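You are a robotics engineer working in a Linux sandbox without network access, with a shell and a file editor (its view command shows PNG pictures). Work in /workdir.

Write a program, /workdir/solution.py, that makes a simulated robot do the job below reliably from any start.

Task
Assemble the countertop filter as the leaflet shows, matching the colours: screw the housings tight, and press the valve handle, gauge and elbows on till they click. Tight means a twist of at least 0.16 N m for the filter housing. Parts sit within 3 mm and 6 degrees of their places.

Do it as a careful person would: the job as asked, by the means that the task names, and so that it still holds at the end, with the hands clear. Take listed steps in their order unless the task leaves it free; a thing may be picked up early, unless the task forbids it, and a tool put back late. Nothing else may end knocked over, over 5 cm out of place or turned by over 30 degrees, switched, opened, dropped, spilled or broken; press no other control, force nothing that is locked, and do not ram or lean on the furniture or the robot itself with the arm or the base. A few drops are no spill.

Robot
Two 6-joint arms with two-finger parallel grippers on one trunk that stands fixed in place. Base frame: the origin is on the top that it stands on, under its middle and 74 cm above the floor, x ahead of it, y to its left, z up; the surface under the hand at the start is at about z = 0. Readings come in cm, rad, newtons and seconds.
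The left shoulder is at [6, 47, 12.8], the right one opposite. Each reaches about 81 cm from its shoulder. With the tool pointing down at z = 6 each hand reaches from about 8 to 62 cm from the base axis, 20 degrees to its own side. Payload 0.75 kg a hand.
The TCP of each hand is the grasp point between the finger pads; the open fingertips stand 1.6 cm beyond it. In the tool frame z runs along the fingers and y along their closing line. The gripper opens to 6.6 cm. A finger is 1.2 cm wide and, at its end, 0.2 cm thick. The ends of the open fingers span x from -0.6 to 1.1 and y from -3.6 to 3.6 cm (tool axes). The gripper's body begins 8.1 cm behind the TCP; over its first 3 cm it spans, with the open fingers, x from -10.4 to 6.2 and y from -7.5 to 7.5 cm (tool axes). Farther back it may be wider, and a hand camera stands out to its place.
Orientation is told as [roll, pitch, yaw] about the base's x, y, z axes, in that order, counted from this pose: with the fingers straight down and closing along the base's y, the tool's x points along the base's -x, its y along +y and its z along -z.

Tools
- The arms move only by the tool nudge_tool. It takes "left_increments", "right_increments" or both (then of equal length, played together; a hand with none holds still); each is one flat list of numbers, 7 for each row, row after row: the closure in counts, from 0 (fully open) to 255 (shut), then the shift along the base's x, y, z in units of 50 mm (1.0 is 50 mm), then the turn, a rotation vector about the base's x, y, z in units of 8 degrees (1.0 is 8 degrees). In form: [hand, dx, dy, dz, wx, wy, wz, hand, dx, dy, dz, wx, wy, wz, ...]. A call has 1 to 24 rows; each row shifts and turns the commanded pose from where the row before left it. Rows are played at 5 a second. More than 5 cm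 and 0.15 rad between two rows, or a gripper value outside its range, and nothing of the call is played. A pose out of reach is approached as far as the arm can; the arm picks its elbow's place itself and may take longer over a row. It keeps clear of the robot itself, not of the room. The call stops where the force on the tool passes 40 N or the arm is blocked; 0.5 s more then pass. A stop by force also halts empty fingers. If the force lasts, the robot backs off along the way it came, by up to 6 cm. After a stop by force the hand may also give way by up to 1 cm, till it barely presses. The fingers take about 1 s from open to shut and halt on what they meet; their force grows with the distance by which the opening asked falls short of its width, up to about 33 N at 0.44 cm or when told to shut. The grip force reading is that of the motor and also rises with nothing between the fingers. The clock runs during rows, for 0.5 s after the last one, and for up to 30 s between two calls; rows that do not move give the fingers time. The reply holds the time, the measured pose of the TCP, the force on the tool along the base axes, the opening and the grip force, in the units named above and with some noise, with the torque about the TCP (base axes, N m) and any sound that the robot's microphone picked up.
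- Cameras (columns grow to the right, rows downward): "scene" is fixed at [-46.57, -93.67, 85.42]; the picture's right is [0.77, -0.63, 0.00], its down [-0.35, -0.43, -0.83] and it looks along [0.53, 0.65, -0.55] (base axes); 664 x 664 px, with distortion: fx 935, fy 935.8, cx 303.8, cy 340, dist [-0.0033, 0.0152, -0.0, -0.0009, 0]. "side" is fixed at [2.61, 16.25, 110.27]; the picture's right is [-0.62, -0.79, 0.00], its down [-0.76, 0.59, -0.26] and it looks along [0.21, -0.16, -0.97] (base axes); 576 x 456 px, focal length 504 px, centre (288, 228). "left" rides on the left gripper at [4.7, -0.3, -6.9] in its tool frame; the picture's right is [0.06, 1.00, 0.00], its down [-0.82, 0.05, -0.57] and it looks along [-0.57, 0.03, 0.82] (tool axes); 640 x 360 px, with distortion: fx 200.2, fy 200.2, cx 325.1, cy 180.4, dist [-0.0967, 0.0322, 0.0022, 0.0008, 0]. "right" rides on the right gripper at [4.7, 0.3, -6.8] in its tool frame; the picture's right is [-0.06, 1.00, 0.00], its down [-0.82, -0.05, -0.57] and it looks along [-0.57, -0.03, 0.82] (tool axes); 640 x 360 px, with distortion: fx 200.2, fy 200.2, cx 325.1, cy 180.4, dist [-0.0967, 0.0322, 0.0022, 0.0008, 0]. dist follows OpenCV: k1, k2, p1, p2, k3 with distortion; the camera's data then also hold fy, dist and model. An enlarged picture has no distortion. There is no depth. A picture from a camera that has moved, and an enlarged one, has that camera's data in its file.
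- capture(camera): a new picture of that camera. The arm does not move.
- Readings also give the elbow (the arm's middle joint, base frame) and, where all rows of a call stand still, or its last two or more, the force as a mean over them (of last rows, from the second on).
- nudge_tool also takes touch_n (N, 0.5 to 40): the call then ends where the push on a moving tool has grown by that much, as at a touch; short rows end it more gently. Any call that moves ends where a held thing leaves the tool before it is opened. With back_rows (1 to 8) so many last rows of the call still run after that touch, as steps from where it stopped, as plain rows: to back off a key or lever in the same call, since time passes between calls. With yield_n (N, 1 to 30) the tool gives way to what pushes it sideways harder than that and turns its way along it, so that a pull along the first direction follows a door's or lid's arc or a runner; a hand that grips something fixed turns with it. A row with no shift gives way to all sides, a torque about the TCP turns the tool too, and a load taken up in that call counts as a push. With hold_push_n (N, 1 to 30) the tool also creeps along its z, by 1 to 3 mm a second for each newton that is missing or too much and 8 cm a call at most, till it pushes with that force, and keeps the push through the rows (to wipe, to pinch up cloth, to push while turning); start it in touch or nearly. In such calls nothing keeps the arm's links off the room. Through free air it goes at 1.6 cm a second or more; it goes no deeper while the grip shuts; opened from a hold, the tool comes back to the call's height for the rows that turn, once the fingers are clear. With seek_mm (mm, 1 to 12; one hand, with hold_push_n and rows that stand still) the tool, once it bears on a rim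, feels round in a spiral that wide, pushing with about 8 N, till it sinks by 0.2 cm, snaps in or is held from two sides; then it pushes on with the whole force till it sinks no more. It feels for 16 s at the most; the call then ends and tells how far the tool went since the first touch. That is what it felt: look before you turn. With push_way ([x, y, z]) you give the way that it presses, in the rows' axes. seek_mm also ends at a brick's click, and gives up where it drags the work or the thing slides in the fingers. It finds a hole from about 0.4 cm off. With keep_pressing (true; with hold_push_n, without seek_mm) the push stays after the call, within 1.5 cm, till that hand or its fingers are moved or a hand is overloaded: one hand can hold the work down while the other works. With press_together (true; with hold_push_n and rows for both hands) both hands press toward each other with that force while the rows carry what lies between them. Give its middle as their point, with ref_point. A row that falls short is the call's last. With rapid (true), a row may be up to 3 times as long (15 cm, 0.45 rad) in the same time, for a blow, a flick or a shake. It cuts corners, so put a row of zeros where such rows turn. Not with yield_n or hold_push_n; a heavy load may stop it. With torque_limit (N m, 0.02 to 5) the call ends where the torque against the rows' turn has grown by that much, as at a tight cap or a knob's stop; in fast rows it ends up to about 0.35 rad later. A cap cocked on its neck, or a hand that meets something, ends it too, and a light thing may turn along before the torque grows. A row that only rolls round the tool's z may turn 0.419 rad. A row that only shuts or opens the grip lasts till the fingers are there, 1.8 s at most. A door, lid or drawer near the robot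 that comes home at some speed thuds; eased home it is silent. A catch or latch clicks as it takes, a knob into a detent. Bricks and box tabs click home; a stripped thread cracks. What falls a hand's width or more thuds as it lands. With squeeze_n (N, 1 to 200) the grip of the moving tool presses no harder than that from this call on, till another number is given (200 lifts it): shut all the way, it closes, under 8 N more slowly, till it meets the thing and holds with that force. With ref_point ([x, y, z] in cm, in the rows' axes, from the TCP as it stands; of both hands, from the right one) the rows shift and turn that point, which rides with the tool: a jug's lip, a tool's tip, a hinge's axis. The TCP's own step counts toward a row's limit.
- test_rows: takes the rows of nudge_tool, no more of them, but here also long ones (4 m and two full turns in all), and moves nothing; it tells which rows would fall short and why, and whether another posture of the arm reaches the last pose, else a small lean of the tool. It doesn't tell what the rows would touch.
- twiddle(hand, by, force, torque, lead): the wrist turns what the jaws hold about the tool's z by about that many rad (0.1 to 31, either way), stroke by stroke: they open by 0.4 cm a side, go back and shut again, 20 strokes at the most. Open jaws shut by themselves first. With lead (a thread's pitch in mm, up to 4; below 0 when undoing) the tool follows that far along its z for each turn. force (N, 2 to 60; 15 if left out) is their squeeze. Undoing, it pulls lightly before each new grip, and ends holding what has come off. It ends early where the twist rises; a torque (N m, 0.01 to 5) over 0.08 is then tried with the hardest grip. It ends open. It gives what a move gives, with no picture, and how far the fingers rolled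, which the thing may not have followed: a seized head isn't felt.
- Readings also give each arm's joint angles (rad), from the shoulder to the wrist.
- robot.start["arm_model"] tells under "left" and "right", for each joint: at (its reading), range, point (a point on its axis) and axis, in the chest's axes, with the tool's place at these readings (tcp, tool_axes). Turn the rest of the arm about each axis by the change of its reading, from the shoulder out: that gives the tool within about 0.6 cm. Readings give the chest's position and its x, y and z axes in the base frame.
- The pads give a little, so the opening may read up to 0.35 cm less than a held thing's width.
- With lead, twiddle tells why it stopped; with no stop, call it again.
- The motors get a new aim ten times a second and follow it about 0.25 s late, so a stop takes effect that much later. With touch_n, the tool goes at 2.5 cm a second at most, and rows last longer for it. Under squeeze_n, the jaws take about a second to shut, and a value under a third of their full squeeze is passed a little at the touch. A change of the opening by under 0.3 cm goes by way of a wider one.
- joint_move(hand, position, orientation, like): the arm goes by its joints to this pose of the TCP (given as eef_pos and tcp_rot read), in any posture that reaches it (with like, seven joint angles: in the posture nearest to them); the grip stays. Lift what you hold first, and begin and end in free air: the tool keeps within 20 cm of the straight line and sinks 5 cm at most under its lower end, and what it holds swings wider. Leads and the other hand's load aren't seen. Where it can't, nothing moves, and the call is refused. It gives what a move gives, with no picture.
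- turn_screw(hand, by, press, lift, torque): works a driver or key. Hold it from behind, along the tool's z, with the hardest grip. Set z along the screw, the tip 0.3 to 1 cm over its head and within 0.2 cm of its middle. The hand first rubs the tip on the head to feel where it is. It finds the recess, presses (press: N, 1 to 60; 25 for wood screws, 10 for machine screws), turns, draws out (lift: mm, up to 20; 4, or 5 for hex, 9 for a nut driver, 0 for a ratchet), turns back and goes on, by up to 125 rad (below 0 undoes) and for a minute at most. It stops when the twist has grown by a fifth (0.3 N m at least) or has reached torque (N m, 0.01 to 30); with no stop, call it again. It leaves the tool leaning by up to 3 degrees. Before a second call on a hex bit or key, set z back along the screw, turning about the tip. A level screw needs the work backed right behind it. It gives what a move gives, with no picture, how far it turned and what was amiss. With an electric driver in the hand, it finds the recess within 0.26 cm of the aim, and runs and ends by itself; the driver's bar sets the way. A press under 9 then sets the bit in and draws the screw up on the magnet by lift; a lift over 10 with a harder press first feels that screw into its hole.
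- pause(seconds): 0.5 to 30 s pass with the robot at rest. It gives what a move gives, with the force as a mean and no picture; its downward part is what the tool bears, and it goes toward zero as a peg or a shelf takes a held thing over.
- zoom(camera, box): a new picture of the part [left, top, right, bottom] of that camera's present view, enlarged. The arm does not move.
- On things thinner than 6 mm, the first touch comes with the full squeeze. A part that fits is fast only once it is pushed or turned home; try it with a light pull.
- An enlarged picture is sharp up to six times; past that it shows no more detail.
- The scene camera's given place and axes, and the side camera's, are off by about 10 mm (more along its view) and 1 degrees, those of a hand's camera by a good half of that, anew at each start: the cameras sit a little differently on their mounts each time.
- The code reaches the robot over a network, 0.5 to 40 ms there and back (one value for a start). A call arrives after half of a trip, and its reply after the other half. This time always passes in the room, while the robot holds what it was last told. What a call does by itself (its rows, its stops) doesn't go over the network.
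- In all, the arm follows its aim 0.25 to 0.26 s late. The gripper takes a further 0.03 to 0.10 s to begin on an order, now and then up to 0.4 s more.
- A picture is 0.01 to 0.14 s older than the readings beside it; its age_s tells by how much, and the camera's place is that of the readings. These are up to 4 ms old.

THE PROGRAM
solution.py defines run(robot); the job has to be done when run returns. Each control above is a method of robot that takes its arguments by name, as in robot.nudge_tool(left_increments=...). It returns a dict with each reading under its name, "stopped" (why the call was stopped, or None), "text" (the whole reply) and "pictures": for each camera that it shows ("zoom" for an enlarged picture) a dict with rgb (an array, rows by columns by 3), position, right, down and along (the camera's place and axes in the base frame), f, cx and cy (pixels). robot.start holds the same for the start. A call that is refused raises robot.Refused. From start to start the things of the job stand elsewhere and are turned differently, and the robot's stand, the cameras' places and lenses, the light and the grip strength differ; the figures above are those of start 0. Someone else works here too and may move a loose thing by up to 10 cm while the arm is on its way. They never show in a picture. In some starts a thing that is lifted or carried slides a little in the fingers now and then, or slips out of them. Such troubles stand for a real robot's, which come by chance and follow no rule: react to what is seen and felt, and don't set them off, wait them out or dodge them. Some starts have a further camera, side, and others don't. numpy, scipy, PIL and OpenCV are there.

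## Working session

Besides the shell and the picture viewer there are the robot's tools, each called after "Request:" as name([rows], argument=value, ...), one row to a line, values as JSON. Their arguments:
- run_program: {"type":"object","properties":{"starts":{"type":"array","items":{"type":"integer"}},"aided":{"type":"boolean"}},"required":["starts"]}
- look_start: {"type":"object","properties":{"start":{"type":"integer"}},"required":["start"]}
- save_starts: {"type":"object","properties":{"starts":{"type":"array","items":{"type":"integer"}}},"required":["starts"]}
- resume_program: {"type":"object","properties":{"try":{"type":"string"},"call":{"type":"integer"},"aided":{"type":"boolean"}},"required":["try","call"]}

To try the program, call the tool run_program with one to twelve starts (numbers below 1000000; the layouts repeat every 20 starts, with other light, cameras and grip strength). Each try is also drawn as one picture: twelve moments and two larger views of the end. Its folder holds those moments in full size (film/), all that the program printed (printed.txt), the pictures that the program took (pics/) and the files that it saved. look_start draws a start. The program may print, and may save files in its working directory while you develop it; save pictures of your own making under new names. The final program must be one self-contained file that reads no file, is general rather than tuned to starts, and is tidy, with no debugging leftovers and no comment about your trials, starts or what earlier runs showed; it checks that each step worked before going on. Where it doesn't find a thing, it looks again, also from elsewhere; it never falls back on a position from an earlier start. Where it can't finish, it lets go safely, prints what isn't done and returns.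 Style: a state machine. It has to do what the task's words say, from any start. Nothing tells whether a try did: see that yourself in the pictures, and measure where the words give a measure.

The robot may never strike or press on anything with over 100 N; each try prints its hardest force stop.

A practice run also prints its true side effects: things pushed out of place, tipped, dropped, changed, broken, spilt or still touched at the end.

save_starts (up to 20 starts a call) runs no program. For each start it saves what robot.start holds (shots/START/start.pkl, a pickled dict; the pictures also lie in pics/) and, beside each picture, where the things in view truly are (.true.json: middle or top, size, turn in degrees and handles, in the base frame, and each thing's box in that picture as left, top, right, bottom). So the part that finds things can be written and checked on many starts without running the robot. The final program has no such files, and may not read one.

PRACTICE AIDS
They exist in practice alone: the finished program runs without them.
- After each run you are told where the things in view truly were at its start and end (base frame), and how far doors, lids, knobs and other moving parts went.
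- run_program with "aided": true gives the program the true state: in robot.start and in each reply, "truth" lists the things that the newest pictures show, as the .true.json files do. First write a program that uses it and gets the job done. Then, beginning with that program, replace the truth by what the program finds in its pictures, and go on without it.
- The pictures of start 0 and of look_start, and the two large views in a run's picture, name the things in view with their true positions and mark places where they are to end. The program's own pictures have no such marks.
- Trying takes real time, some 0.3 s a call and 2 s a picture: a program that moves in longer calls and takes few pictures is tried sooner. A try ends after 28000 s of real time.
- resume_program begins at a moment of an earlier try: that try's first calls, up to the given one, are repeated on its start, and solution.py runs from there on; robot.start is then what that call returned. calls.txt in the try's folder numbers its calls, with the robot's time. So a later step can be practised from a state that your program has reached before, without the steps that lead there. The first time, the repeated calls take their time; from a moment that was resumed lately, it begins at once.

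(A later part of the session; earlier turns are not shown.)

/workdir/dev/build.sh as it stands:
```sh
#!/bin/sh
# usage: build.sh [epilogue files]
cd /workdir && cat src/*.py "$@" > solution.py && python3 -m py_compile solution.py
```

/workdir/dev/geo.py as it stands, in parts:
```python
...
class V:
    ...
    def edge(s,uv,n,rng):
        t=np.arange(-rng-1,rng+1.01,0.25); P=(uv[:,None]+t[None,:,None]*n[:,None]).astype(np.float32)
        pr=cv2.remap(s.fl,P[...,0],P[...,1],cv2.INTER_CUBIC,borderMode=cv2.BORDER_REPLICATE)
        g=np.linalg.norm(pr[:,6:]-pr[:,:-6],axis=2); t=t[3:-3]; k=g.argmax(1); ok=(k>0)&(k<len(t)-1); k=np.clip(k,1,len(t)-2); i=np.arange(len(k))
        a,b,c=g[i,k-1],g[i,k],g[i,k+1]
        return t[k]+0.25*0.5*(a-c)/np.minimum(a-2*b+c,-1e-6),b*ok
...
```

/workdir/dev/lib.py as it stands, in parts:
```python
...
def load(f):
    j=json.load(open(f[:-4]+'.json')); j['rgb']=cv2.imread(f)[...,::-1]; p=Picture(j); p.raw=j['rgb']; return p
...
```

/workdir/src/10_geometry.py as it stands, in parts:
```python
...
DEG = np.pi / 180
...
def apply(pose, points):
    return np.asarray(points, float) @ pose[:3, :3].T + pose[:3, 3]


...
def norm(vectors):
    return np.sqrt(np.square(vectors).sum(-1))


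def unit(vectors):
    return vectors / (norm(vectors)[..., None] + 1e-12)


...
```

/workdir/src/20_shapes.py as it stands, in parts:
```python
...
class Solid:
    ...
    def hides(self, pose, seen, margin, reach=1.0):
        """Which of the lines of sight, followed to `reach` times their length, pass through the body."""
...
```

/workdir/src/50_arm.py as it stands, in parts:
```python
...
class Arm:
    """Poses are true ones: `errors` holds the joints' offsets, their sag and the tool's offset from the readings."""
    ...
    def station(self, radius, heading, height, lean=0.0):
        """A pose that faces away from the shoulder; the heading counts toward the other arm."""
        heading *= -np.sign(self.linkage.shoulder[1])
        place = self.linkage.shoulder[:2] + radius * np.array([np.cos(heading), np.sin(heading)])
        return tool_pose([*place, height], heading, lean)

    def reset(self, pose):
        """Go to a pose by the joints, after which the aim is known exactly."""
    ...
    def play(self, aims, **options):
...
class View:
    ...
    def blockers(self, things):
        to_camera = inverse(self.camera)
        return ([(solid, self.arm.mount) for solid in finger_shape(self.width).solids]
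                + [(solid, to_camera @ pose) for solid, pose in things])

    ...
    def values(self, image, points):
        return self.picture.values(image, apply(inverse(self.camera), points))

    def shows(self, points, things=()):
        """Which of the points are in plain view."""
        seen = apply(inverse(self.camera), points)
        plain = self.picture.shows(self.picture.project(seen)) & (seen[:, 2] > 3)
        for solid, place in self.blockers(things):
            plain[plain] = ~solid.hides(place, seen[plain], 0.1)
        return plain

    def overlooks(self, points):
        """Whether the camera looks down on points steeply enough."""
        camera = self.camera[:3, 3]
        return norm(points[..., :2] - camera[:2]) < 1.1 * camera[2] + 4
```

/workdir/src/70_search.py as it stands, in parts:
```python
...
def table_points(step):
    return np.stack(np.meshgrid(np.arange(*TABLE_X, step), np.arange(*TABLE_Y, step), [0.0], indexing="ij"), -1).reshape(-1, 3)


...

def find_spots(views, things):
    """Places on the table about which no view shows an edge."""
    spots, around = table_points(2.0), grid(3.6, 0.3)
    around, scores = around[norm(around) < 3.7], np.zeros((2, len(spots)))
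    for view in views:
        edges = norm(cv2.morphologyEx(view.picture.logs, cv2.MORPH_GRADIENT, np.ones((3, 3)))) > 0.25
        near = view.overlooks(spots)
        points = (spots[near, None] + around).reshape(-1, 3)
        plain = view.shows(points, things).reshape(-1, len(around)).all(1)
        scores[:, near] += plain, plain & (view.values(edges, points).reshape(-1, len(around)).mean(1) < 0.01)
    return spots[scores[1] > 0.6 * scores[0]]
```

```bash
            raise Setback("no hand can bring the part to its seat")
        return State.APPROACH

    def over_part(self, gap):
        """The tool's pose with the fingertips a gap above the part."""
        tool = self.part.pose @ self.leg.start.hold.tool
        return shift(Z * (self.job.kind.top(self.part.pose) + gap + 0.4 - apply(tool, PAD)[2])) @ tool

    def approach(self):
        self.use(self.leg.start.hold.arm)
        self.part.pose = planned = self.leg.start.pose
        self.go(self.over_part(3.5))
        self.see_part(2.4, turned=True)
        twist = wrap(yaw_of(self.part.pose @ inverse(planned)), self.job.kind.period or 2 * np.pi)
        if abs(twist) > 8 * DEG or norm((self.part.pose - planned)[:2, 3]) > 1.5:
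            return State.PLAN
        self.part.pose = self.part.pose @ turn(Z * (twist - yaw_of(self.part.pose @ inverse(planned))))
        return State.GRASP

    def grasp(self):
        arm, hold = self.arm, self.leg.start.hold
        arm.set_opening(hold.pinch.opening)
        for goal, play in ((lambda: self.over_part(0.7), 0.35), (lambda: self.part.pose @ hold.tool, 0.15)):
            for _ in range(3):
                self.steer_hand(goal())
                self.see_part(0.6)
                miss = apply(goal(), PAD) - apply(arm.pose, PAD)
                if norm(miss * [1, 1, 0.6]) < play:
                    break
        self.held = inverse(arm.pose) @ self.part.pose
        self.held = shift(-Y * apply(self.held, hold.pinch.point)[1]) @ self.held
        arm.grip(0)
        if not self.grips(hold):
            raise Setback("the fingers didn't close on the part")
        lift(arm, arm.pose[2, 3] + 3.5)
        self.see_held(arm.look())
        return State.INSERT if self.leg.to_seat else State.SET_DOWN

    def set_down(self):
        goal = self.leg.end.pose
        self.carry(shift(Z * 3) @ goal)
        self.see_held(self.arm.look())
        for height in (1.0, -0.25):
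            self.steer_part(shift(Z * height) @ goal)
        self.part.pose = self.arm.pose @ self.held
        self.part.pose = self.job.kind.resting(goal, apply(self.part.pose, self.job.kind.hull.middle) * [1, 1, 0])
        self.let_go(self.leg.end.hold.pinch.opening)
        return State.PLAN

    def insert(self):
        kind = self.job.kind
        self.foot = self.room.foot
        self.carry(self.seat(kind.gates[0].height + 3))
        self.arm.heard = ""
        self.sight(afresh=True)
        for gate in kind.gates:
            for gap in (1.8, 1.0, 0.5, 0.45, 0.4, 0.35, 0.3):
                self.steer_part(self.seat(gate.height + gap))
                offset = self.sight()
                if norm(offset[:2]) + 0.2 * (gap - 0.5) < gate.play:
                    break
        rest = kind.home + THREAD_LENGTH * (kind is HOUSING)
        for height in np.linspace(offset[2], rest - 0.2, 1 + int(np.ceil((offset[2] - rest) / 2)))[1:]:
            self.steer_part(self.seat(height))
            offset = self.sight()
            if offset[2] > height + 0.75 and not self.clicked():
                raise Setback("the part doesn't go down")
        return State.PRESS if kind.home else State.RELEASE

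    def press(self):
        arm = self.arm
        relaxed = arm.aim
        for force in (8, 16, 24, 32):
            if not self.clicked():
                arm.follow([relaxed + arm.yielding(force)], 0.5)
        arm.follow([relaxed], 0.7)
        if not self.clicked():
            raise Setback("the part didn't click")
        self.fast = True
        return State.RELEASE

    def release(self):
        self.let_go(self.leg.end.hold.pinch.opening)
        return State.SCREW if self.job.kind is HOUSING else State.CHECK

    def screw(self):
        stroke = plan_stroke(self.room, self.part, self.arm)
        self.use(stroke.hold.arm)
        arm, turned = self.arm, 0.0

        def tool(yaw, rise=0.0):
            height = max(THREAD_LENGTH - THREAD_PITCH * (turned + stroke.start - yaw) / (2 * np.pi), 0)
            return self.foot @ self.job.seat(height + rise) @ turn(Z * (yaw - yaw_of(self.foot))) @ stroke.hold.tool

        while not self.fast:
            if turned > 3 * np.pi * THREAD_LENGTH / THREAD_PITCH:
                raise Setback("the housing doesn't get tight")
            self.go(tool(stroke.start, 5.5))
            self.see_foot(arm.look(), afresh=True)
            for rise in (3.2, 0):
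                self.steer_hand(tool(stroke.start, rise))
            arm.grip(0, SCREW_SQUEEZE)
            if not self.grips(stroke.hold):
                raise Setback("the fingers didn't close on the housing")
            start, begun = arm.pose, arm.joints[5]
            way = [tool(yaw) @ inverse(tool(stroke.start)) @ start for yaw in np.linspace(stroke.start, stroke.end, 60)]
            try:
                arm.move_along(way, 2.0, torque_limit=STOP_TORQUE)
            except Halted as halt:
                print("halted", halt, arm.torque)
                self.fast = abs(arm.torque[2]) > TIGHT_TORQUE
            turned += abs(arm.joints[5] - begun)
            self.let_go(FULL_WIDTH)
        return State.CHECK

    def check(self):
        kind, view = self.job.kind, self.arm.look()
        self.see_foot(view, afresh=True)
        seat = self.seat(kind.home)
        fit = refit(view, kind, seat, [(solid, self.foot) for solid in FOOT.solids] + self.room.screens(self.part), [0.05] * 3 + [0.5] * 3)
        print("check", (inverse(seat) @ fit.pose)[:3, 3], rotation_vector(inverse(seat) @ fit.pose) / DEG, fit.share)
        self.job.done = True
        self.room.parts.remove(self.part)
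        return State.CHOOSE

    def recover(self):
        return State.FINISH

    def finish(self):
        undone = [job.name for job in self.room.jobs if not job.done]
        print("Not done: " + ", ".join(undone) if undone else "The filter is assembled.")
        if not undone:
            self.park()
        return State.END


def run(robot):
    Assembly(robot).run()
E
cat > dev/e_log.py <<'E'


# ---- dev instrumentation ----
import time as _time, pickle as _pickle, sys as _sys
np.set_printoptions(precision=2, suppress=True, linewidth=220)
_NAMES={'sediment cartridge':CARTRIDGES['sediment'],'carbon cartridge':CARTRIDGES['carbon'],'ceramic cartridge':CARTRIDGES['ceramic'],'filter housing':HOUSING,'valve handle':HANDLE,'pressure gauge':GAUGE,'red elbow':ELBOWS['red'],'blue elbow':ELBOWS['blue']}
_KN={v:k for k,v in _NAMES.items()}
class _Spy:
    def __init__(s,r): s.r=r; s.start=r.start; s.Refused=r.Refused; s.n=0; s.truth=[]; s.t=0; s.pics=0
    def __getattr__(s,k):
        def f(**a):
            s.n+=1; r=getattr(s.r,k)(**a); s.t=r.get('time',s.t)
            if k in('capture','zoom'): s.truth=r.get('truth',[]); s.pics+=1
            if r.get('stopped') or r.get('heard') or 'out of reach' in r.get('text',''): print('   !',s.n,r.get('stopped'),r.get('heard'),[l for l in r['text'].split('\n') if not l.startswith(('left','right','chest','time'))][:3])
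            return r
        return f
def _tp(t):
    T=upright([*t['centre'][:2],t['foot_top_z'][0]+(3 if t['name']=='filter foot' else 0)],t.get('yaw',0)*DEG)
    return T@shift(Y*0.53) if 'elbow' in t['name'] else T
def _p6(T): return f'{T[:3,3]}{(rotation_vector(T)/DEG).round(1)}'
def _rel(T): return f'{T[:3,3]} tilt{(T[:2,2]/DEG).round(1)} yaw {yaw_of(T)/DEG:.1f}'
_last={}
def _wrapf(name):
    f=globals()[name]
    def g(*a,**k):
        r=f(*a,**k); _last[name]=r; return r
    globals()[name]=g
for _n in('refit','locate'): _wrapf(_n)
_fit=View.fit
def _vfit(s,shape,*a,**k):
    r=_fit(s,shape,*a,**k)
    if shape is FOOT: _last['foot']=r
    return r
View.fit=_vfit
_look=Arm.look
def _alook(s,*a,**k):
    v=_look(s,*a,**k); _last['view']=v; return v
Arm.look=_alook
_REC=[]
def _note(s,what):
    v=_last['view']; _REC.append(dict(n=s.robot.n,what=what,side=v.arm.side,camera=v.camera,mount=v.arm.mount,width=v.width,kind=_KN[s.job.kind],part=s.part and s.part.pose,foot=s.foot,place=s.job.place,truth=s.robot.truth,placed=[(_KN[k],p) for k,p in s.room.placed(s.part)],aim=v.arm.aim,joints=v.joints))
def _true_rel(s):
    F=[_tp(t) for t in s.robot.truth if t['name']=='filter foot']
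    if F: _last['F']=F[0]
    P=[inverse(_last['F']@s.job.seat(0))@_tp(t) for t in s.robot.truth if t['name']==_KN[s.job.kind] and 'F' in _last]
    if not P: return ''
    T=min(P,key=lambda T:norm(T[:2,3])); return f' TRUE {T[:3,3]} yaw {yaw_of(T)/DEG:.1f}'
def _after(name,fn):
    f=getattr(Assembly,name)
    def g(s,*a,**k):
        try: return f(s,*a,**k)
        finally:
            try: fn(s)
            except Exception as e: print('   log error',name,repr(e))
    setattr(Assembly,name,g)
def _l_sight(s):
    f=_last['foot']; _note(s,'sight')
    print(f"   {s.robot.n} sight {_rel(inverse(s.foot@s.job.seat(0))@s.part.pose)} sh {_last['refit'].share:.2f} foot {f.share:.2f}/{f.shown:.0f} d {f.doubt(np.r_[s.job.place,1.5]):.3f} Fz {s.arm.force[2]:.0f}"+_true_rel(s))
def _l_part(s):
    _note(s,'part'); print(f"   {s.robot.n} part {_rel(s.part.pose)} sh {_last['locate'].share:.2f} miss {apply(inverse(s.arm.pose)@s.part.pose@s.leg.start.hold.tool,PAD)-PAD}")
def _l_grasp(s):
    _note(s,'held'); print(f"   {s.robot.n} held w {s.arm.width} dev {_p6(shift(-PAD)@s.held@s.leg.start.hold.tool@shift(PAD))} sh {_last['refit'].share:.2f}")
def _l_plan(s):
    l=s.leg; h=l.start.hold
    print(f"   plan {h.arm.side} w {h.pinch.width} lean {np.degrees(np.arcsin(-h.tool[2,0])):.0f} eff {l.effort:.1f}={l.start.effort:.1f}+{l.end.effort:.1f} from {l.start.pose[:3,3].round(1)} to {'SEAT' if l.to_seat else ''}{l.end.pose[:3,3].round(1)}")
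def _l_survey(s):
    r=s.room; print('   foot',_rel(r.foot),'leaflet',r.leaflet is not None and r.leaflet[:2,3],'spots',len(r.spots),*[(a.errors[:6]/DEG).round(1) for a in r.arms]); print('  ',*[f"{_KN[p.kind][:4]}{None if p.pose is None else p.pose[:2,3].round()}" for p in r.parts])
for _n,_f in(('sight',_l_sight),('see_part',_l_part),('grasp',_l_grasp),('plan',_l_plan),('survey',_l_survey),('check',lambda s:(_note(s,'check'),print('   end'+_true_rel(s))))): _after(_n,_f)
_T0=_time.time()
def _state(name):
    f=getattr(Assembly,name)
    def g(s):
        if name!='choose': print(f'{name.upper()} {s.job.name} call {s.robot.n} t {s.robot.t:.0f} real {_time.time()-_T0:.0f}')
        if name in('choose','recover'): _keep(s,name)
        return f(s)
    setattr(Assembly,name,g)
for _s in State:
    if _s is not State.END: _state(_s.name.lower())
class _P(_pickle.Pickler):
    def persistent_id(s,o):
        if isinstance(o,_Spy): return 'robot'
        if isinstance(o,Kind): return _KN[o]
        if isinstance(o,Picture): return 'pic'
        if isinstance(o,type) and globals().get(o.__name__) is o: return 'class '+o.__name__
def _keep(s,name):
    with open(f'state{s.robot.n}_{name}.pkl','wb') as f: _P(f).dump(s.__dict__)
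def _restore(robot,file):
    class U(_pickle.Unpickler):
        def persistent_load(s,k): return robot if k=='robot' else _NAMES[k] if k in _NAMES else None if k=='pic' else globals()[k[6:]]
    s=object.__new__(Assembly); s.__dict__.update(U(open(file,'rb')).load())
    import re,os
    robot.n=int(re.search(r'state(\d+)_',file).group(1)); st=_pickle.load(open(os.path.dirname(file)+'/start.pkl','rb')); _pickle.dump(st,open('start.pkl','wb'))
    for a in s.room.arms: a.lens=Picture(st['pictures'][a.side])
    first=[State[file.split('_')[-1][:-4].upper()]]; sv=s.survey
    s.survey=lambda: first.pop() if first else sv()
    return s
RESUME=None
def run(robot):
    spy=_Spy(robot)
    try:
        if RESUME: _restore(spy,RESUME).run()
        else: _pickle.dump(robot.start,open('start.pkl','wb')); Assembly(spy).run()
    finally: _pickle.dump(_REC,open('rec.pkl','wb')); print('calls',spy.n,'pics',spy.pics,'cpu',round(_time.process_time()))
E
dev/build.sh dev/e_log.py; cd dev; cat > t12.py <<'E'
from off import *
for run in sys.argv[1:]:
    n,room,views,things=prep(run); t0=time.time()
    for kind in PLAINEST_FIRST:
        parts=[p for p in room.parts if p.kind is kind]
        for p,f in zip(parts,find_parts(views,kind,False,table_points(0.3)+Z*0.2,room.screens()+room.frame(),len(parts))): p.pose=f.pose; print(round(f.share,2),f.pose[:2,3].round(),end=' ')
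    t1=time.time(); room.spots=find_spots(views,room.screens()+room.frame()); print('\n',t1-t0,time.time()-t1,len(room.spots))
    im=np.zeros((66*8,124*8,3),np.uint8); P=np.stack(np.meshgrid(66-np.arange(66*8)/8,60-np.arange(124*8)/8,[0.],indexing='ij'),-1).reshape(-1,3); best=np.full(len(P),1e9); I=im.reshape(-1,3)
    for v in views:
        d=norm(P[:,:2]-v.camera[:2,3]); k=v.shows(P)&(d<best); I[k]=v.values(v.picture.rgb,P[k])[:,::-1].clip(0,255); best[k]=d[k]
    for s in room.spots: cv2.circle(im,(int((60-s[1])*8),int((66-s[0])*8)),2,(255,0,0),-1)
    cv2.imwrite(f'/workdir/v/m{n}.png',im)
    for job in room.jobs:
        t0=time.time(); leg,part=min(((plan_leg(room,job,p),p) for p in room.parts if p.kind is job.kind),key=lambda x:x[0].effort); h=leg.start and leg.start.hold
        print(job.name,f'{time.time()-t0:.1f}s',h and f"{h.arm.side} w {h.pinch.width} lean {np.degrees(np.arcsin(-h.tool[2,0])):.0f} eff {leg.effort:.1f}={leg.start.effort:.1f}+{leg.end.effort:.1f} {leg.to_seat} {leg.end.pose[:2,3].round()}")
        job.done=True; room.parts.remove(part)
E
timeout 550 python3 -u t12.py 016_start{0,1,2,3}; python3 mont.py /workdir/v/a.png 2 0.9 /workdir/v/m{0,1,2,3}.png
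```

```text
0.89 [46. 26.] 0.82 [46. 40.] 0.84 [16. 10.] 0.93 [ 19. -14.] 0.94 [41. 18.] 0.79 [ 27. -47.] 0.64 [ 20. -22.] 0.54 [ 36. -17.] 0.85 [29. 18.] 0.61 [22. 21.] 
 17.959195852279663 72.69624543190002 654
sediment cartridge 0.4s left w 3.5 lean 24 eff 3.0=1.5+1.5 True [38. -6.]
carbon cartridge 0.4s left w 3.5 lean 10 eff 0.9=0.3+0.6 True [30. -6.]
ceramic cartridge 0.4s left w 3.5 lean 5 eff 0.2=0.1+0.1 True [21. -5.]
housing of the sediment cartridge 1.2s right w 5.6 lean 5 eff 0.3=0.1+0.2 True [38. -6.]
housing of the carbon cartridge 0.9s right w 5.6 lean 0 eff 0.1=0.1+0.0 True [30. -6.]
housing of the ceramic cartridge 0.5s right w 5.6 lean 0 eff 0.1=0.1+0.0 True [21. -5.]
valve handle 0.2s right w 4.4 lean 5 eff 3.5=1.4+2.2 True [34.  1.]
gauge 0.9s left w 4.0 lean 5 eff 0.5=0.1+0.3 True [26.  2.]
red elbow 0.1s left w 1.7 lean 10 eff 1.1=0.3+0.8 True [42.  1.]
blue elbow 0.2s left w 1.7 lean 5 eff 0.5=0.2+0.3 True [18.  2.]
0.91 [37. 10.] 0.91 [15. 26.] 0.92 [40. 37.] 0.88 [ 17. -18.] 0.94 [28. 40.] 0.88 [ 40. -44.] 0.86 [ 31. -45.] 0.67 [ 18. -25.] 0.77 [17. 33.] 0.4 [37. 26.] 
 19.364568948745728 75.62006425857544 641
sediment cartridge 0.3s left w 3.5 lean 10 eff 0.6=0.4+0.3 True [36. -1.]
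carbon cartridge 0.3s left w 3.5 lean 24 eff 3.6=1.5+2.1 True [36. -9.]
ceramic cartridge 0.4s right w 3.5 lean -24 eff 4.3=2.9+1.5 True [ 35. -18.]
housing of the sediment cartridge 0.8s right w 5.6 lean 10 eff 1.2=0.2+1.0 True [36. -1.]
housing of the carbon cartridge 0.6s right w 5.6 lean 0 eff 0.0=0.0+0.0 True [36. -9.]
housing of the ceramic cartridge 0.3s right w 5.6 lean 0 eff 0.0=0.0+0.0 True [ 35. -18.]
valve handle 0.2s right w 4.4 lean 5 eff 1.1=0.4+0.7 True [29. -5.]
gauge 0.5s left w 4.0 lean -24 eff 5.0=1.5+3.5 True [ 28. -14.]
red elbow 0.2s left w 1.7 lean 5 eff 0.6=0.2+0.3 True [29.  3.]
blue elbow 0.1s left w 1.7 lean 0 eff 5.5=0.1+0.0 False [14.  1.]
0.93 [40. 17.] 0.91 [22. 41.] 0.76 [19. 28.] 0.92 [ 42. -42.] 0.92 [31. 25.] 0.81 [ 35. -21.] 0.89 [ 36. -40.] 0.62 [ 20. -14.] 0.9 [44. 43.] 0.74 [ 35. -12.] 
 15.43367886543274 65.01055979728699 605
sediment cartridge 0.3s left w 3.5 lean 17 eff 2.5=0.8+1.7 True [41. -4.]
carbon cartridge 0.5s left w 3.5 lean 10 eff 0.7=0.3+0.4 True [32. -4.]
ceramic cartridge 0.4s left w 3.5 lean 5 eff 0.2=0.1+0.1 True [23. -4.]
housing of the sediment cartridge 0.9s right w 5.6 lean 10 eff 1.4=0.3+1.0 True [41. -4.]
housing of the carbon cartridge 0.7s right w 5.6 lean 5 eff 0.2=0.1+0.1 True [32. -4.]
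housing of the ceramic cartridge 0.3s right w 5.6 lean 0 eff 0.1=0.1+0.0 True [23. -4.]
valve handle 0.8s right w 1.2 lean 0 eff 6.3=0.1+0.1 False [  8. -10.]
gauge 1.5s right w 4.0 lean 5 eff 6.1=0.1+0.1 False [10. -8.]
red elbow 0.1s left w 1.7 lean 5 eff 2.9=1.8+1.2 True [44.  3.]
blue elbow 0.2s left w 1.7 lean 5 eff 1.0=0.7+0.3 True [20.  3.]
0.9 [19. 29.] 0.95 [24. 19.] 0.95 [48. 21.] 0.91 [ 14. -34.] 0.92 [17. 11.] 0.81 [ 34. -38.] 0.85 [ 31. -45.] 0.61 [ 19. -19.] 0.87 [30. 28.] 0.65 [23. 39.] 
 15.148030281066895 67.95926356315613 663
sediment cartridge 0.3s left w 3.5 lean 5 eff 0.2=0.1+0.1 True [38.  4.]
carbon cartridge 0.4s right w 3.5 lean 10 eff 0.8=0.5+0.3 True [40. -5.]
ceramic cartridge 0.5s left w 3.5 lean 0 eff 5.1=0.0+0.0 False [14.  0.]
housing of the sediment cartridge 0.8s right w 5.6 lean 24 eff 3.1=1.3+1.8 True [38.  4.]
housing of the carbon cartridge 0.5s right w 5.6 lean 10 eff 0.8=0.3+0.5 True [40. -5.]
housing of the ceramic cartridge 0.3s right w 5.6 lean 0 eff 0.1=0.1+0.0 True [ 42. -14.]
valve handle 0.9s right w 1.2 lean -17 eff 7.6=0.7+0.8 False [ 30. -30.]
gauge 0.5s left w 4.0 lean -31 eff 5.4=2.4+3.0 True [ 34. -11.]
red elbow 0.2s left w 1.7 lean 5 eff 0.5=0.1+0.4 True [31.  6.]
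blue elbow 0.1s left w 1.7 lean 0 eff 5.5=0.1+0.0 False [14.  1.]
```

View /workdir/v/a.png

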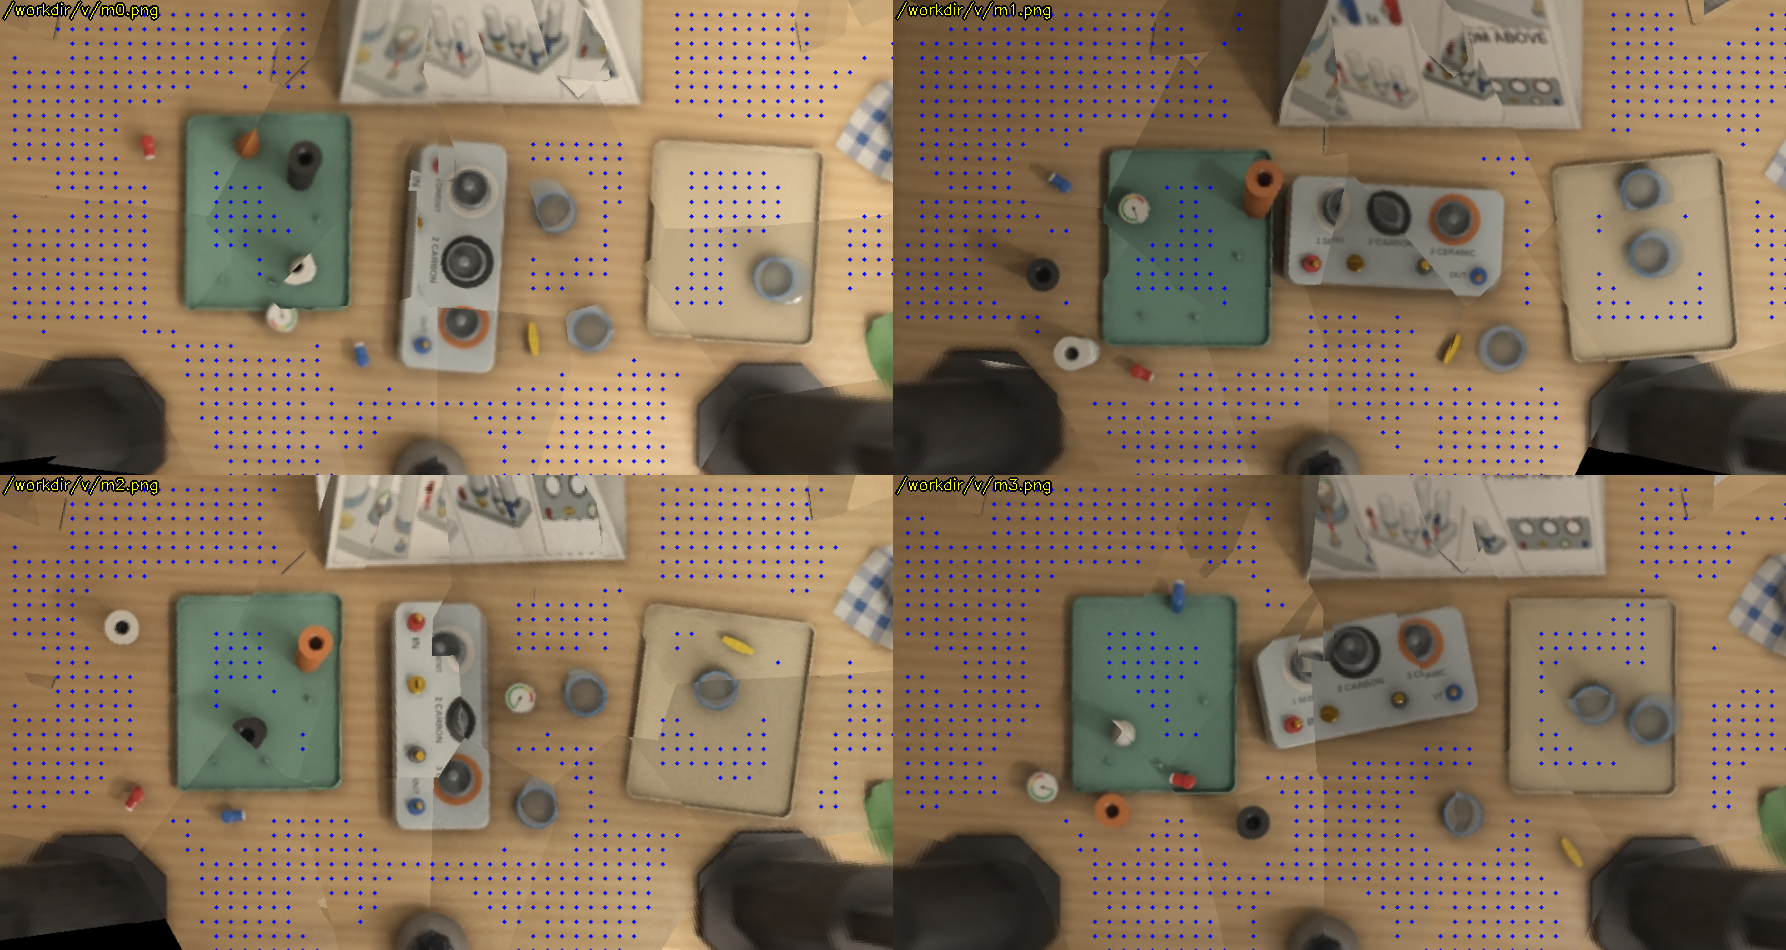

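```bash
cd /workdir && python3 - <<'E'
s=open('src/70_search.py').read()
a=s.index('def find_spots(')
s=s[:a]+'''def find_spots(views, things):
    """Places on the table about which the views show no edge."""
    def near(flags):
        disc = cv2.getStructuringElement(cv2.MORPH_ELLIPSE, (17, 17))
        return cv2.filter2D(np.float32(flags).reshape(rows, -1), -1, disc).ravel()

    points = table_points(0.4)
    rows, votes = len(np.unique(points[:, 0])), np.zeros(len(points))
    for view in views:
        edges = norm(cv2.morphologyEx(view.picture.logs, cv2.MORPH_GRADIENT, np.ones((3, 3)))) > 0.25
        plain = view.overlooks(points)
        plain[plain] = view.shows(points[plain], things)
        votes += (near(~plain) < 0.5) * np.where(near(view.values(edges, points)) < 2.5, 1, -1.5)
    return points[(votes > 0) & (np.rint(points / 0.4) % 5 == 0).all(1)]
'''
open('src/70_search.py','w').write(s)
s=open('src/50_arm.py').read()
s=s.replace('''        for solid, place in self.blockers(things):
            plain[plain] = ~solid.hides(place, seen[plain], 0.1)
''','''        lines = unit(seen)
        for solid, place in self.blockers(things):
            middle = apply(place, solid.middle)
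            near = plain & (np.square(lines @ middle) > middle @ middle - solid.radius ** 2)
            plain[near] = ~solid.hides(place, seen[near], 0.1)
''')
open('src/50_arm.py','w').write(s)
E
dev/build.sh dev/e_log.py; cd dev; timeout 550 python3 -u t12.py 016_start0 | head -3
```

```text
0.89 [46. 26.] 0.82 [46. 40.] 0.84 [16. 10.] 0.93 [ 19. -14.] 0.94 [41. 18.] 0.79 [ 27. -47.] 0.64 [ 20. -22.] 0.54 [ 36. -17.] 0.85 [29. 18.] 0.61 [22. 21.] 
 15.85092806816101 0.3197164535522461 730
sediment cartridge 0.6s left w 3.5 lean 24 eff 3.0=1.5+1.5 True [38. -6.]Traceback (most recent call last):
  File "/workdir/dev/t12.py", line 15, in <module>
    print(job.name,f'{time.time()-t0:.1f}s',h and f"{h.arm.side} w {h.pinch.width} lean {np.degrees(np.arcsin(-h.tool[2,0])):.0f} eff {leg.effort:.1f}={leg.start.effort:.1f}+{leg.end.effort:.1f} {leg.to_seat} {leg.end.pose[:2,3].round()}")
    ~~~~~^^^^^^^^^^^^^^^^^^^^^^^^^^^^^^^^^^^^^^^^^^^^^^^^^^^^^^^^^^^^^^^^^^^^^^^^^^^^^^^^^^^^^^^^^^^^^^^^^^^^^^^^^^^^^^^^^^^^^^^^^^^^^^^^^^^^^^^^^^^^^^^^^^^^^^^^^^^^^^^^^^^^^^^^^^^^^^^^^^^^^^^^^^^^^^^^^^^^^^^^^^^^^^^^^^^^^^^^^^^^^^^^^^^^^^
BrokenPipeError: [Errno 32] Broken pipe
```

Request:
run_program(starts=[0], aided=true)

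```text
start 0: the program ran to its end; ended at 146 s after 115 calls; force stops 0; side effects: wf ceramic is still touched; picture: runs/017_start0/film.png
truly, at the start (base frame, cm): filter foot middle [29.8, -2.7, 2.7], turned 177.0 degrees; sediment cartridge middle [28.6, 18.0, 4.5], turned 111.0 degrees; carbon cartridge middle [41.2, 18.5, 4.5], turned -157.0 degrees; ceramic cartridge middle [45.6, 25.9, 4.5], turned 139.0 degrees; filter housing middle [36.7, -17.0, 4.7], turned -104.0 degrees; filter housing middle [27.9, -47.1, 5.1], turned 162.0 degrees; filter housing middle [20.4, -22.2, 4.7], turned 6.0 degrees; valve handle middle [19.1, -14.0, 0.8], turned 7.0 degrees; pressure gauge middle [21.7, 21.1, 1.4], turned 147.0 degrees; red elbow middle [45.5, 39.8, 1.6], turned -81.0 degrees; blue elbow middle [16.4, 9.8, 1.6], turned 104.0 degrees; teal parts tray middle [36.3, 23.0, 0.7], turned -90.0 degrees; filter leaflet middle [61.3, -7.7, 13.3], turned -90.0 degrees; beige parts tray middle [32.8, -41.7, 0.6], turned -93.0 degrees
truly, at the end (base frame, cm): filter foot middle [29.8, -2.7, 2.7], turned 177.0 degrees; sediment cartridge middle [38.5, -6.0, 7.1], turned 92.0 degrees; carbon cartridge middle [29.7, -5.5, 7.1], turned 162.0 degrees; ceramic cartridge middle [20.9, -5.2, 9.1], turned 87.0 degrees; filter housing middle [36.7, -17.0, 4.7], turned -104.0 degrees; filter housing middle [27.9, -47.1, 5.1], turned 162.0 degrees; filter housing middle [20.4, -22.2, 4.7], turned 6.0 degrees; valve handle middle [19.1, -14.0, 0.8], turned 7.0 degrees; pressure gauge middle [21.7, 21.1, 1.4], turned 147.0 degrees; red elbow middle [45.5, 39.8, 1.6], turned -81.0 degrees; blue elbow middle [16.4, 9.8, 1.6], turned 104.0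 degrees; beige parts tray middle [32.8, -41.7, 0.6], turned -93.0 degrees; teal parts tray middle [36.3, 23.0, 0.7], turned -90.0 degrees; blue checked towel middle [42.7, -69.3, 1.6], its own corners [[29.3, -68.2, 0.1], [33.7, -75.6, 0.5], [56.6, -68.1, 0.3], [46.5, -55.6, 0.1]], 30% lying open; filter leaflet middle [61.3, -7.7, 13.3], turned -90.0 degrees; green napkin middle [14.8, -68.6, 1.8], its own corners [[11.7, -67.0, 0.1], [10.7, -79.1, 1.0], [24.3, -68.1, 5.1], [21.8, -60.9, 0.1]], 30% lying open
 0.21 -0.27  2.22] tilt[-0.8  1.3] yaw 120.3 sh 0.87 foot 0.83/324 d 0.020 Fz -2 TRUE [ 0.16 -0.09  2.1 ] yaw -14.0
   84 sight [-0.19  0.32  3.35] tilt[ 0.6 -0.8] yaw 120.2 sh 0.78 foot 0.87/320 d 0.021 Fz 2 TRUE [-0.16  0.3   3.3 ] yaw -14.0
   86 sight [ 0.18 -0.32  1.81] tilt[-0.3  1.6] yaw 119.9 sh 0.87 foot 0.84/321 d 0.019 Fz 1 TRUE [0.05 0.11 1.6 ] yaw -14.0
   88 sight [ 0.04 -0.01  0.08] tilt[0.1 0.7] yaw 119.4 sh 0.90 foot 0.88/320 d 0.016 Fz 4 TRUE [0.05 0.11 0.  ] yaw -15.0
RELEASE carbon cartridge call 88 t 117 real 135
CHECK carbon cartridge call 90 t 121 real 139
check [0.05 0.02 0.08] [-0.25 -0.44  0.24] 0.8074213245655237
   end TRUE [-0.05  0.    0.  ] yaw -15.0
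PLAN ceramic cartridge call 91 t 121 real 140
   plan left w 3.5 lean 5 eff 0.2=0.1+0.1 from [45.6 25.6  0.3] to SEAT[20.7 -5.2  3. ]
APPROACH ceramic cartridge call 91 t 121 real 140
   93 part [45.82 25.6   0.55] tilt[-0.1  0.1] yaw -24.8 sh 0.91 miss [-0.14  0.19  4.51]
GRASP ceramic cartridge call 93 t 125 real 144
   95 part [45.86 25.59  0.53] tilt[-0.1  0.1] yaw -24.3 sh 0.92 miss [0.36 0.06 3.33]
   97 part [45.89 25.58  0.49] tilt[-0. -0.] yaw -24.9 sh 0.92 miss [0.09 0.03 0.88]
   99 part [45.9  25.55  0.5 ] tilt[-0. -0.] yaw -25.2 sh 0.90 miss [-0.04  0.01  0.01]
   103 held w 3.45 dev [-0.09 -0.   -0.08][-0.1  0.9  0.3] sh 0.89
INSERT ceramic cartridge call 103 t 134 real 155
   105 sight [-0.05 -0.54  3.14] tilt[-0.9  2.3] yaw 105.1 sh 0.83 foot 0.92/313 d 0.020 Fz 0 TRUE [-0.12 -0.34  2.9 ] yaw -91.0
   107 sight [-0.23 -0.08  4.24] tilt[-0.   0.1] yaw 104.8 sh 0.81 foot 0.93/324 d 0.021 Fz 1 TRUE [-0.24  0.05  4.1 ] yaw -91.0
   109 sight [-0.06  0.01  3.81] tilt[-0.2  0. ] yaw 104.7 sh 0.81 foot 0.93/319 d 0.021 Fz 1 TRUE [-0.14  0.06  3.7 ] yaw -91.0
   111 sight [ 0.08 -0.04  2.71] tilt[-0.4  0.1] yaw 104.6 sh 0.84 foot 0.93/299 d 0.020 Fz 0 TRUE [0.06 0.07 2.6 ] yaw -91.0
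   113 sight [0.08 0.03 2.65] tilt[-0.4 -0.1] yaw 104.9 sh 0.85 foot 0.92/298 d 0.020 Fz -1 TRUE [0.06 0.07 2.6 ] yaw -91.0
   115 sight [0.04 0.04 2.03] tilt[-0.7  0.8] yaw 105.0 sh 0.86 foot 0.95/299 d 0.019 Fz 4 TRUE [-0.04  0.16  1.9 ] yaw -90.0
ceramic cartridge, insert: the part doesn't go down
RECOVER ceramic cartridge call 115 t 146 real 173
FINISH ceramic cartridge call 115 t 146 real 173
Not done: ceramic cartridge, housing of the sediment cartridge, housing of the carbon cartridge, housing of the ceramic cartridge, valve handle, gauge, red elbow, blue elbow
calls 115 pics 52 cpu 33
```

```bash
cd /workdir; head -52 runs/017_start0/printed.txt | cut -c1-170; python3 - <<'E'
import pickle,numpy as np
np.set_printoptions(precision=1,suppress=True,linewidth=200)
for r in pickle.load(open('/workdir/runs/017_start0/rec.pkl','rb'))[:22]: print(r['n'],r['what'],(1000*(r['aim']-r['joints'])).round(),np.degrees(r['joints']))
E
```

```text
SURVEY sediment cartridge call 0 t 0 real 0
   foot [29.67 -2.79  3.  ] tilt[0. 0.] yaw 176.3 leaflet [51.62 -7.98] spots 722 [-0.8  0.1 -0.5  0.7 -0.3 -0.1] [-0.9 -0.1 -0.3  1.4  1.9  0.7]
   sedi[29. 18.] carb[41. 18.] cera[46. 26.] filt[ 27. -47.] filt[ 20. -22.] filt[ 36. -17.] valv[ 19. -14.] pres[21. 21.] red [46. 40.] blue[16. 10.]
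PLAN sediment cartridge call 27 t 37 real 52
   plan left w 3.5 lean 24 eff 2.9=1.4+1.5 from [28.6 18.   0.7] to SEAT[38.3 -6.1  3. ]
APPROACH sediment cartridge call 27 t 37 real 52
   30 part [28.8  17.67  0.61] tilt[-0.   0.3] yaw -57.7 sh 0.87 miss [ 1.87 -0.18  5.4 ]
GRASP sediment cartridge call 30 t 65 real 65
   32 part [28.81 17.63  0.58] tilt[-0.   0.2] yaw -55.8 sh 0.87 miss [1.36 0.29 3.13]
   34 part [28.87 17.6   0.47] tilt[0.  0.1] yaw -57.2 sh 0.82 miss [-0.06 -0.33  0.14]
   36 part [28.83 17.57  0.46] tilt[0.1 0.1] yaw -55.7 sh 0.78 miss [ 0.    0.21 -0.02]
   38 part [28.87 17.6   0.46] tilt[0.1 0.2] yaw -49.9 sh 0.83 miss [-0.09 -0.21 -0.13]
   41 held w 3.42 dev [-0.09 -0.   -0.14][-2.5  1.  -5.8] sh 0.79
INSERT sediment cartridge call 41 t 74 real 76
   43 sight [ 0.09 -0.99  3.74] tilt[-0.9  1.4] yaw 124.8 sh 0.89 foot 0.62/109 d 0.040 Fz -2 TRUE [-0.12 -0.76  3.7 ] yaw -81.0
   45 sight [0.03 0.08 4.16] tilt[-0.1  0.8] yaw 119.8 sh 0.88 foot 0.55/72 d 0.090 Fz -1 TRUE [0.03 0.15 4.1 ] yaw -85.0
   47 sight [-0.09  0.29  3.97] tilt[0.5 0.3] yaw 119.9 sh 0.88 foot 0.54/66 d 0.098 Fz 2 TRUE [-0.08  0.34  4.  ] yaw -85.0
   49 sight [-0.02  0.02  2.63] tilt[0.3 0.7] yaw 119.8 sh 0.88 foot 0.62/88 d 0.063 Fz 2 TRUE [-0.07  0.14  2.6 ] yaw -86.0
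   51 sight [-0.   -0.09  1.18] tilt[0.2 0.5] yaw 119.9 sh 0.86 foot 0.63/96 d 0.036 Fz 1 TRUE [-0.06  0.04  1.1 ] yaw -85.0
   53 sight [-0.   -0.1   0.04] tilt[0.4 0.7] yaw 117.8 sh 0.85 foot 0.69/116 d 0.025 Fz 7 TRUE [-0.06  0.04  0.  ] yaw -85.0
RELEASE sediment cartridge call 53 t 84 real 90
CHECK sediment cartridge call 55 t 88 real 93
check [-0.15  0.04  0.15] [0.66 1.56 0.39] 0.8667251205611574
   end TRUE [-0.06  0.04  0.  ] yaw -85.0
PLAN carbon cartridge call 56 t 88 real 94
   plan left w 3.5 lean 10 eff 0.8=0.3+0.5 from [41.3 18.4  0.3] to SEAT[29.6 -5.2  3. ]
APPROACH carbon cartridge call 56 t 88 real 94
   58 part [41.36 18.21  0.52] tilt[0. 0.] yaw -30.4 sh 0.92 miss [0.33 0.05 4.82]
GRASP carbon cartridge call 58 t 92 real 98
   60 part [41.4  18.18  0.52] tilt[-0.  0.] yaw -33.0 sh 0.84 miss [ 0.78 -0.1   3.71]
   62 part [41.43 18.16  0.52] tilt[-0. -0.] yaw -32.8 sh 0.83 miss [0.5  0.05 3.16]
   64 part [41.45 18.13  0.48] tilt[-0.  0.] yaw -31.0 sh 0.95 miss [-0.01  0.04  0.15]
   68 held w 3.51 dev [-0.07 -0.   -0.02][-0.7  0.1 -2. ] sh 0.93
INSERT carbon cartridge call 68 t 101 real 109
   70 sight [-0.13 -1.23  4.09] tilt[-0.6  0.7] yaw 117.2 sh 0.72 foot 0.81/318 d 0.023 Fz -1 TRUE [-0.19 -1.11  4.  ] yaw -10.0
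   72 sight [0.03 0.1  4.16] tilt[-0.4  0.3] yaw 119.4 sh 0.83 foot 0.88/327 d 0.023 Fz -2 TRUE [0.04 0.21 4.  ] yaw -14.0
   74 sight [-0.05  0.27  3.88] tilt[-0.3  0.1] yaw 119.8 sh 0.87 foot 0.87/323 d 0.022 Fz 1 TRUE [-0.07  0.4   3.8 ] yaw -14.0
   76 sight [-0.03 -0.13  2.2 ] tilt[-0.3  1.2] yaw 120.0 sh 0.78 foot 0.84/330 d 0.020 Fz 1 TRUE [-0.05  0.    2.1 ] yaw -14.0
   78 sight [ 0.09 -0.27  2.57] tilt[-0.6  1.4] yaw 120.1 sh 0.84 foot 0.85/331 d 0.020 Fz -2 TRUE [ 0.06 -0.09  2.4 ] yaw -14.0
   80 sight [0.02 0.17 2.09] tilt[-0.3  0.4] yaw 120.2 sh 0.76 foot 0.84/317 d 0.019 Fz 1 TRUE [-0.06  0.3   2.  ] yaw -14.0
   82 sight [ 0.21 -0.27  2.22] tilt[-0.8  1.3] yaw 120.3 sh 0.87 foot 0.83/324 d 0.020 Fz -2 TRUE [ 0.16 -0.09  2.1 ] yaw -14.0
   84 sight [-0.19  0.32  3.35] tilt[ 0.6 -0.8] yaw 120.2 sh 0.78 foot 0.87/320 d 0.021 Fz 2 TRUE [-0.16  0.3   3.3 ] yaw -14.0
   86 sight [ 0.18 -0.32  1.81] tilt[-0.3  1.6] yaw 119.9 sh 0.87 foot 0.84/321 d 0.019 Fz 1 TRUE [0.05 0.11 1.6 ] yaw -14.0
   88 sight [ 0.04 -0.01  0.08] tilt[0.1 0.7] yaw 119.4 sh 0.90 foot 0.88/320 d 0.016 Fz 4 TRUE [0.05 0.11 0.  ] yaw -15.0
RELEASE carbon cartridge call 88 t 117 real 135
CHECK carbon cartridge call 90 t 121 real 139
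check [0.05 0.02 0.08] [-0.25 -0.44  0.24] 0.8074213245655237
   end TRUE [-0.05  0.    0.  ] yaw -15.0
PLAN ceramic cartridge call 91 t 121 real 140
   plan left w 3.5 lean 5 eff 0.2=0.1+0.1 from [45.6 25.6  0.3] to SEAT[20.7 -5.2  3. ]
APPROACH ceramic cartridge call 91 t 121 real 140
   93 part [45.82 25.6   0.55] tilt[-0.1  0.1] yaw -24.8 sh 0.91 miss [-0.14  0.19  4.51]
30 part [ -2. -12.   3.  -7.  -7.   8.] [-49.8  -9.7 122.6  -4.1  45.    7.6]
32 part [ 2. -4. -1.  5. -3. -5.] [-49.7  -8.  126.1  -6.9  38.2  11.9]
34 part [ -9.  -4.  -1.   8.  -6. -11.] [-49.9  -4.3 129.8  -4.4  30.4   7.7]
36 part [ 1. -5.  1. -6. -8.  8.] [-49.9  -4.  129.8  -7.5  30.2  11.8]
38 part [-7. -7. -4. -0.  0. -5.] [-49.9  -3.9 130.1  -4.9  29.5   8.3]
41 held [ -6. -21. -20.   5.   0. -11.] [-50.   -7.  127.5  -4.4  36.9   7.8]
43 sight [ -8. -12. -19.  -0.  -1.   5.] [-55.6  39.5  50.7  -6.8  68.1  14.1]
45 sight [ -4.  -8. -28.  -7.   6.   6.] [-55.6  40.2  49.1  -8.9  67.8  19.5]
47 sight [ -4. -11.  -6.  -2.  -4.   2.] [-55.6  40.3  49.4  -9.   67.   19.7]
49 sight [ -4. -14.   2.  -0.  -8.   1.] [-55.6  40.5  50.8  -8.9  66.   19.8]
51 sight [ -5. -14.   2.  -2.  -8.   2.] [-55.6  40.6  53.3  -8.9  63.4  19.9]
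53 sight [ -5. -11.   3.  -4. -11.   5.] [-55.6  40.8  55.4  -9.1  61.   20.1]
56 check [ -5. -15. -20.   1.   0.  -5.] [-55.6  40.8  47.2  -8.8  70.   19.2]
58 part [  5. -16.  -9.   1.   3.  -3.] [-39.   14.6  91.2   0.4  66.6  -8.7]
60 part [ 3. -7. -3. -2. -2. -7.] [-39.   14.6  93.5   1.   62.1  -9.7]
62 part [ 4. -7. -3. -2. -3.  7.] [-38.8  14.9  94.2   0.2  61.3  -7.7]
64 part [ 4. -3. -5.  1. -1.  3.] [-38.8  16.8  97.7   0.1  55.5  -7. ]
68 held [  3. -30. -19.  -0.  -3.   3.] [-38.7  15.1  93.3   0.   64.   -6.9]
70 sight [ -6.  -5. -29.  -2.   4.   5.] [-64.1  40.2  45.9  -2.   86.3   4.1]
72 sight [ -6. -11. -19.   0.  -1.  -3.] [-65.2  42.6  41.5  -1.2  87.4   0.7]
74 sight [ -7. -18.   8.   4. -14.  -5.] [-65.2  42.7  41.9  -1.1  86.6   0.2]
76 sight [ -7. -22.  -5.   0.  -3.  -7.] [-65.2  42.6  45.   -0.7  84.5   0.2]
```

```bash
cd /workdir; cat > dev/e_fric.py <<'E'


def run(robot):
    import pickle
    out=[]; rng=np.random.default_rng(1)
    for side,r in(('left',52),('left',35),('right',52)):
        a=Arm(robot,side); a.reset(a.station(r,25*DEG,17,10*DEG)); q0=a.aim
        for mode in range(3):
            for i in range(22):
                q=q0+rng.uniform(-1,1,6)*[.015,.025,.03,.02,.02,.03]; p=a.aim; j=a.joints
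                sh=[[.5,1,1],[.3,.6,.8,.9,.96,1,1],[*np.linspace(0,1,13)[1:],1,1]][mode]
                a.play([p+(q-p)*s for s in sh]); out.append((side,r,mode,p,j,q,a.joints))
        j=a.joints; a.play([a.aim]*20); print('creep',(1000*(a.joints-j)).round(1))
    pickle.dump(out,open('fr.pkl','wb'))
E
dev/build.sh dev/e_fric.py
```

```text
(no output)
```

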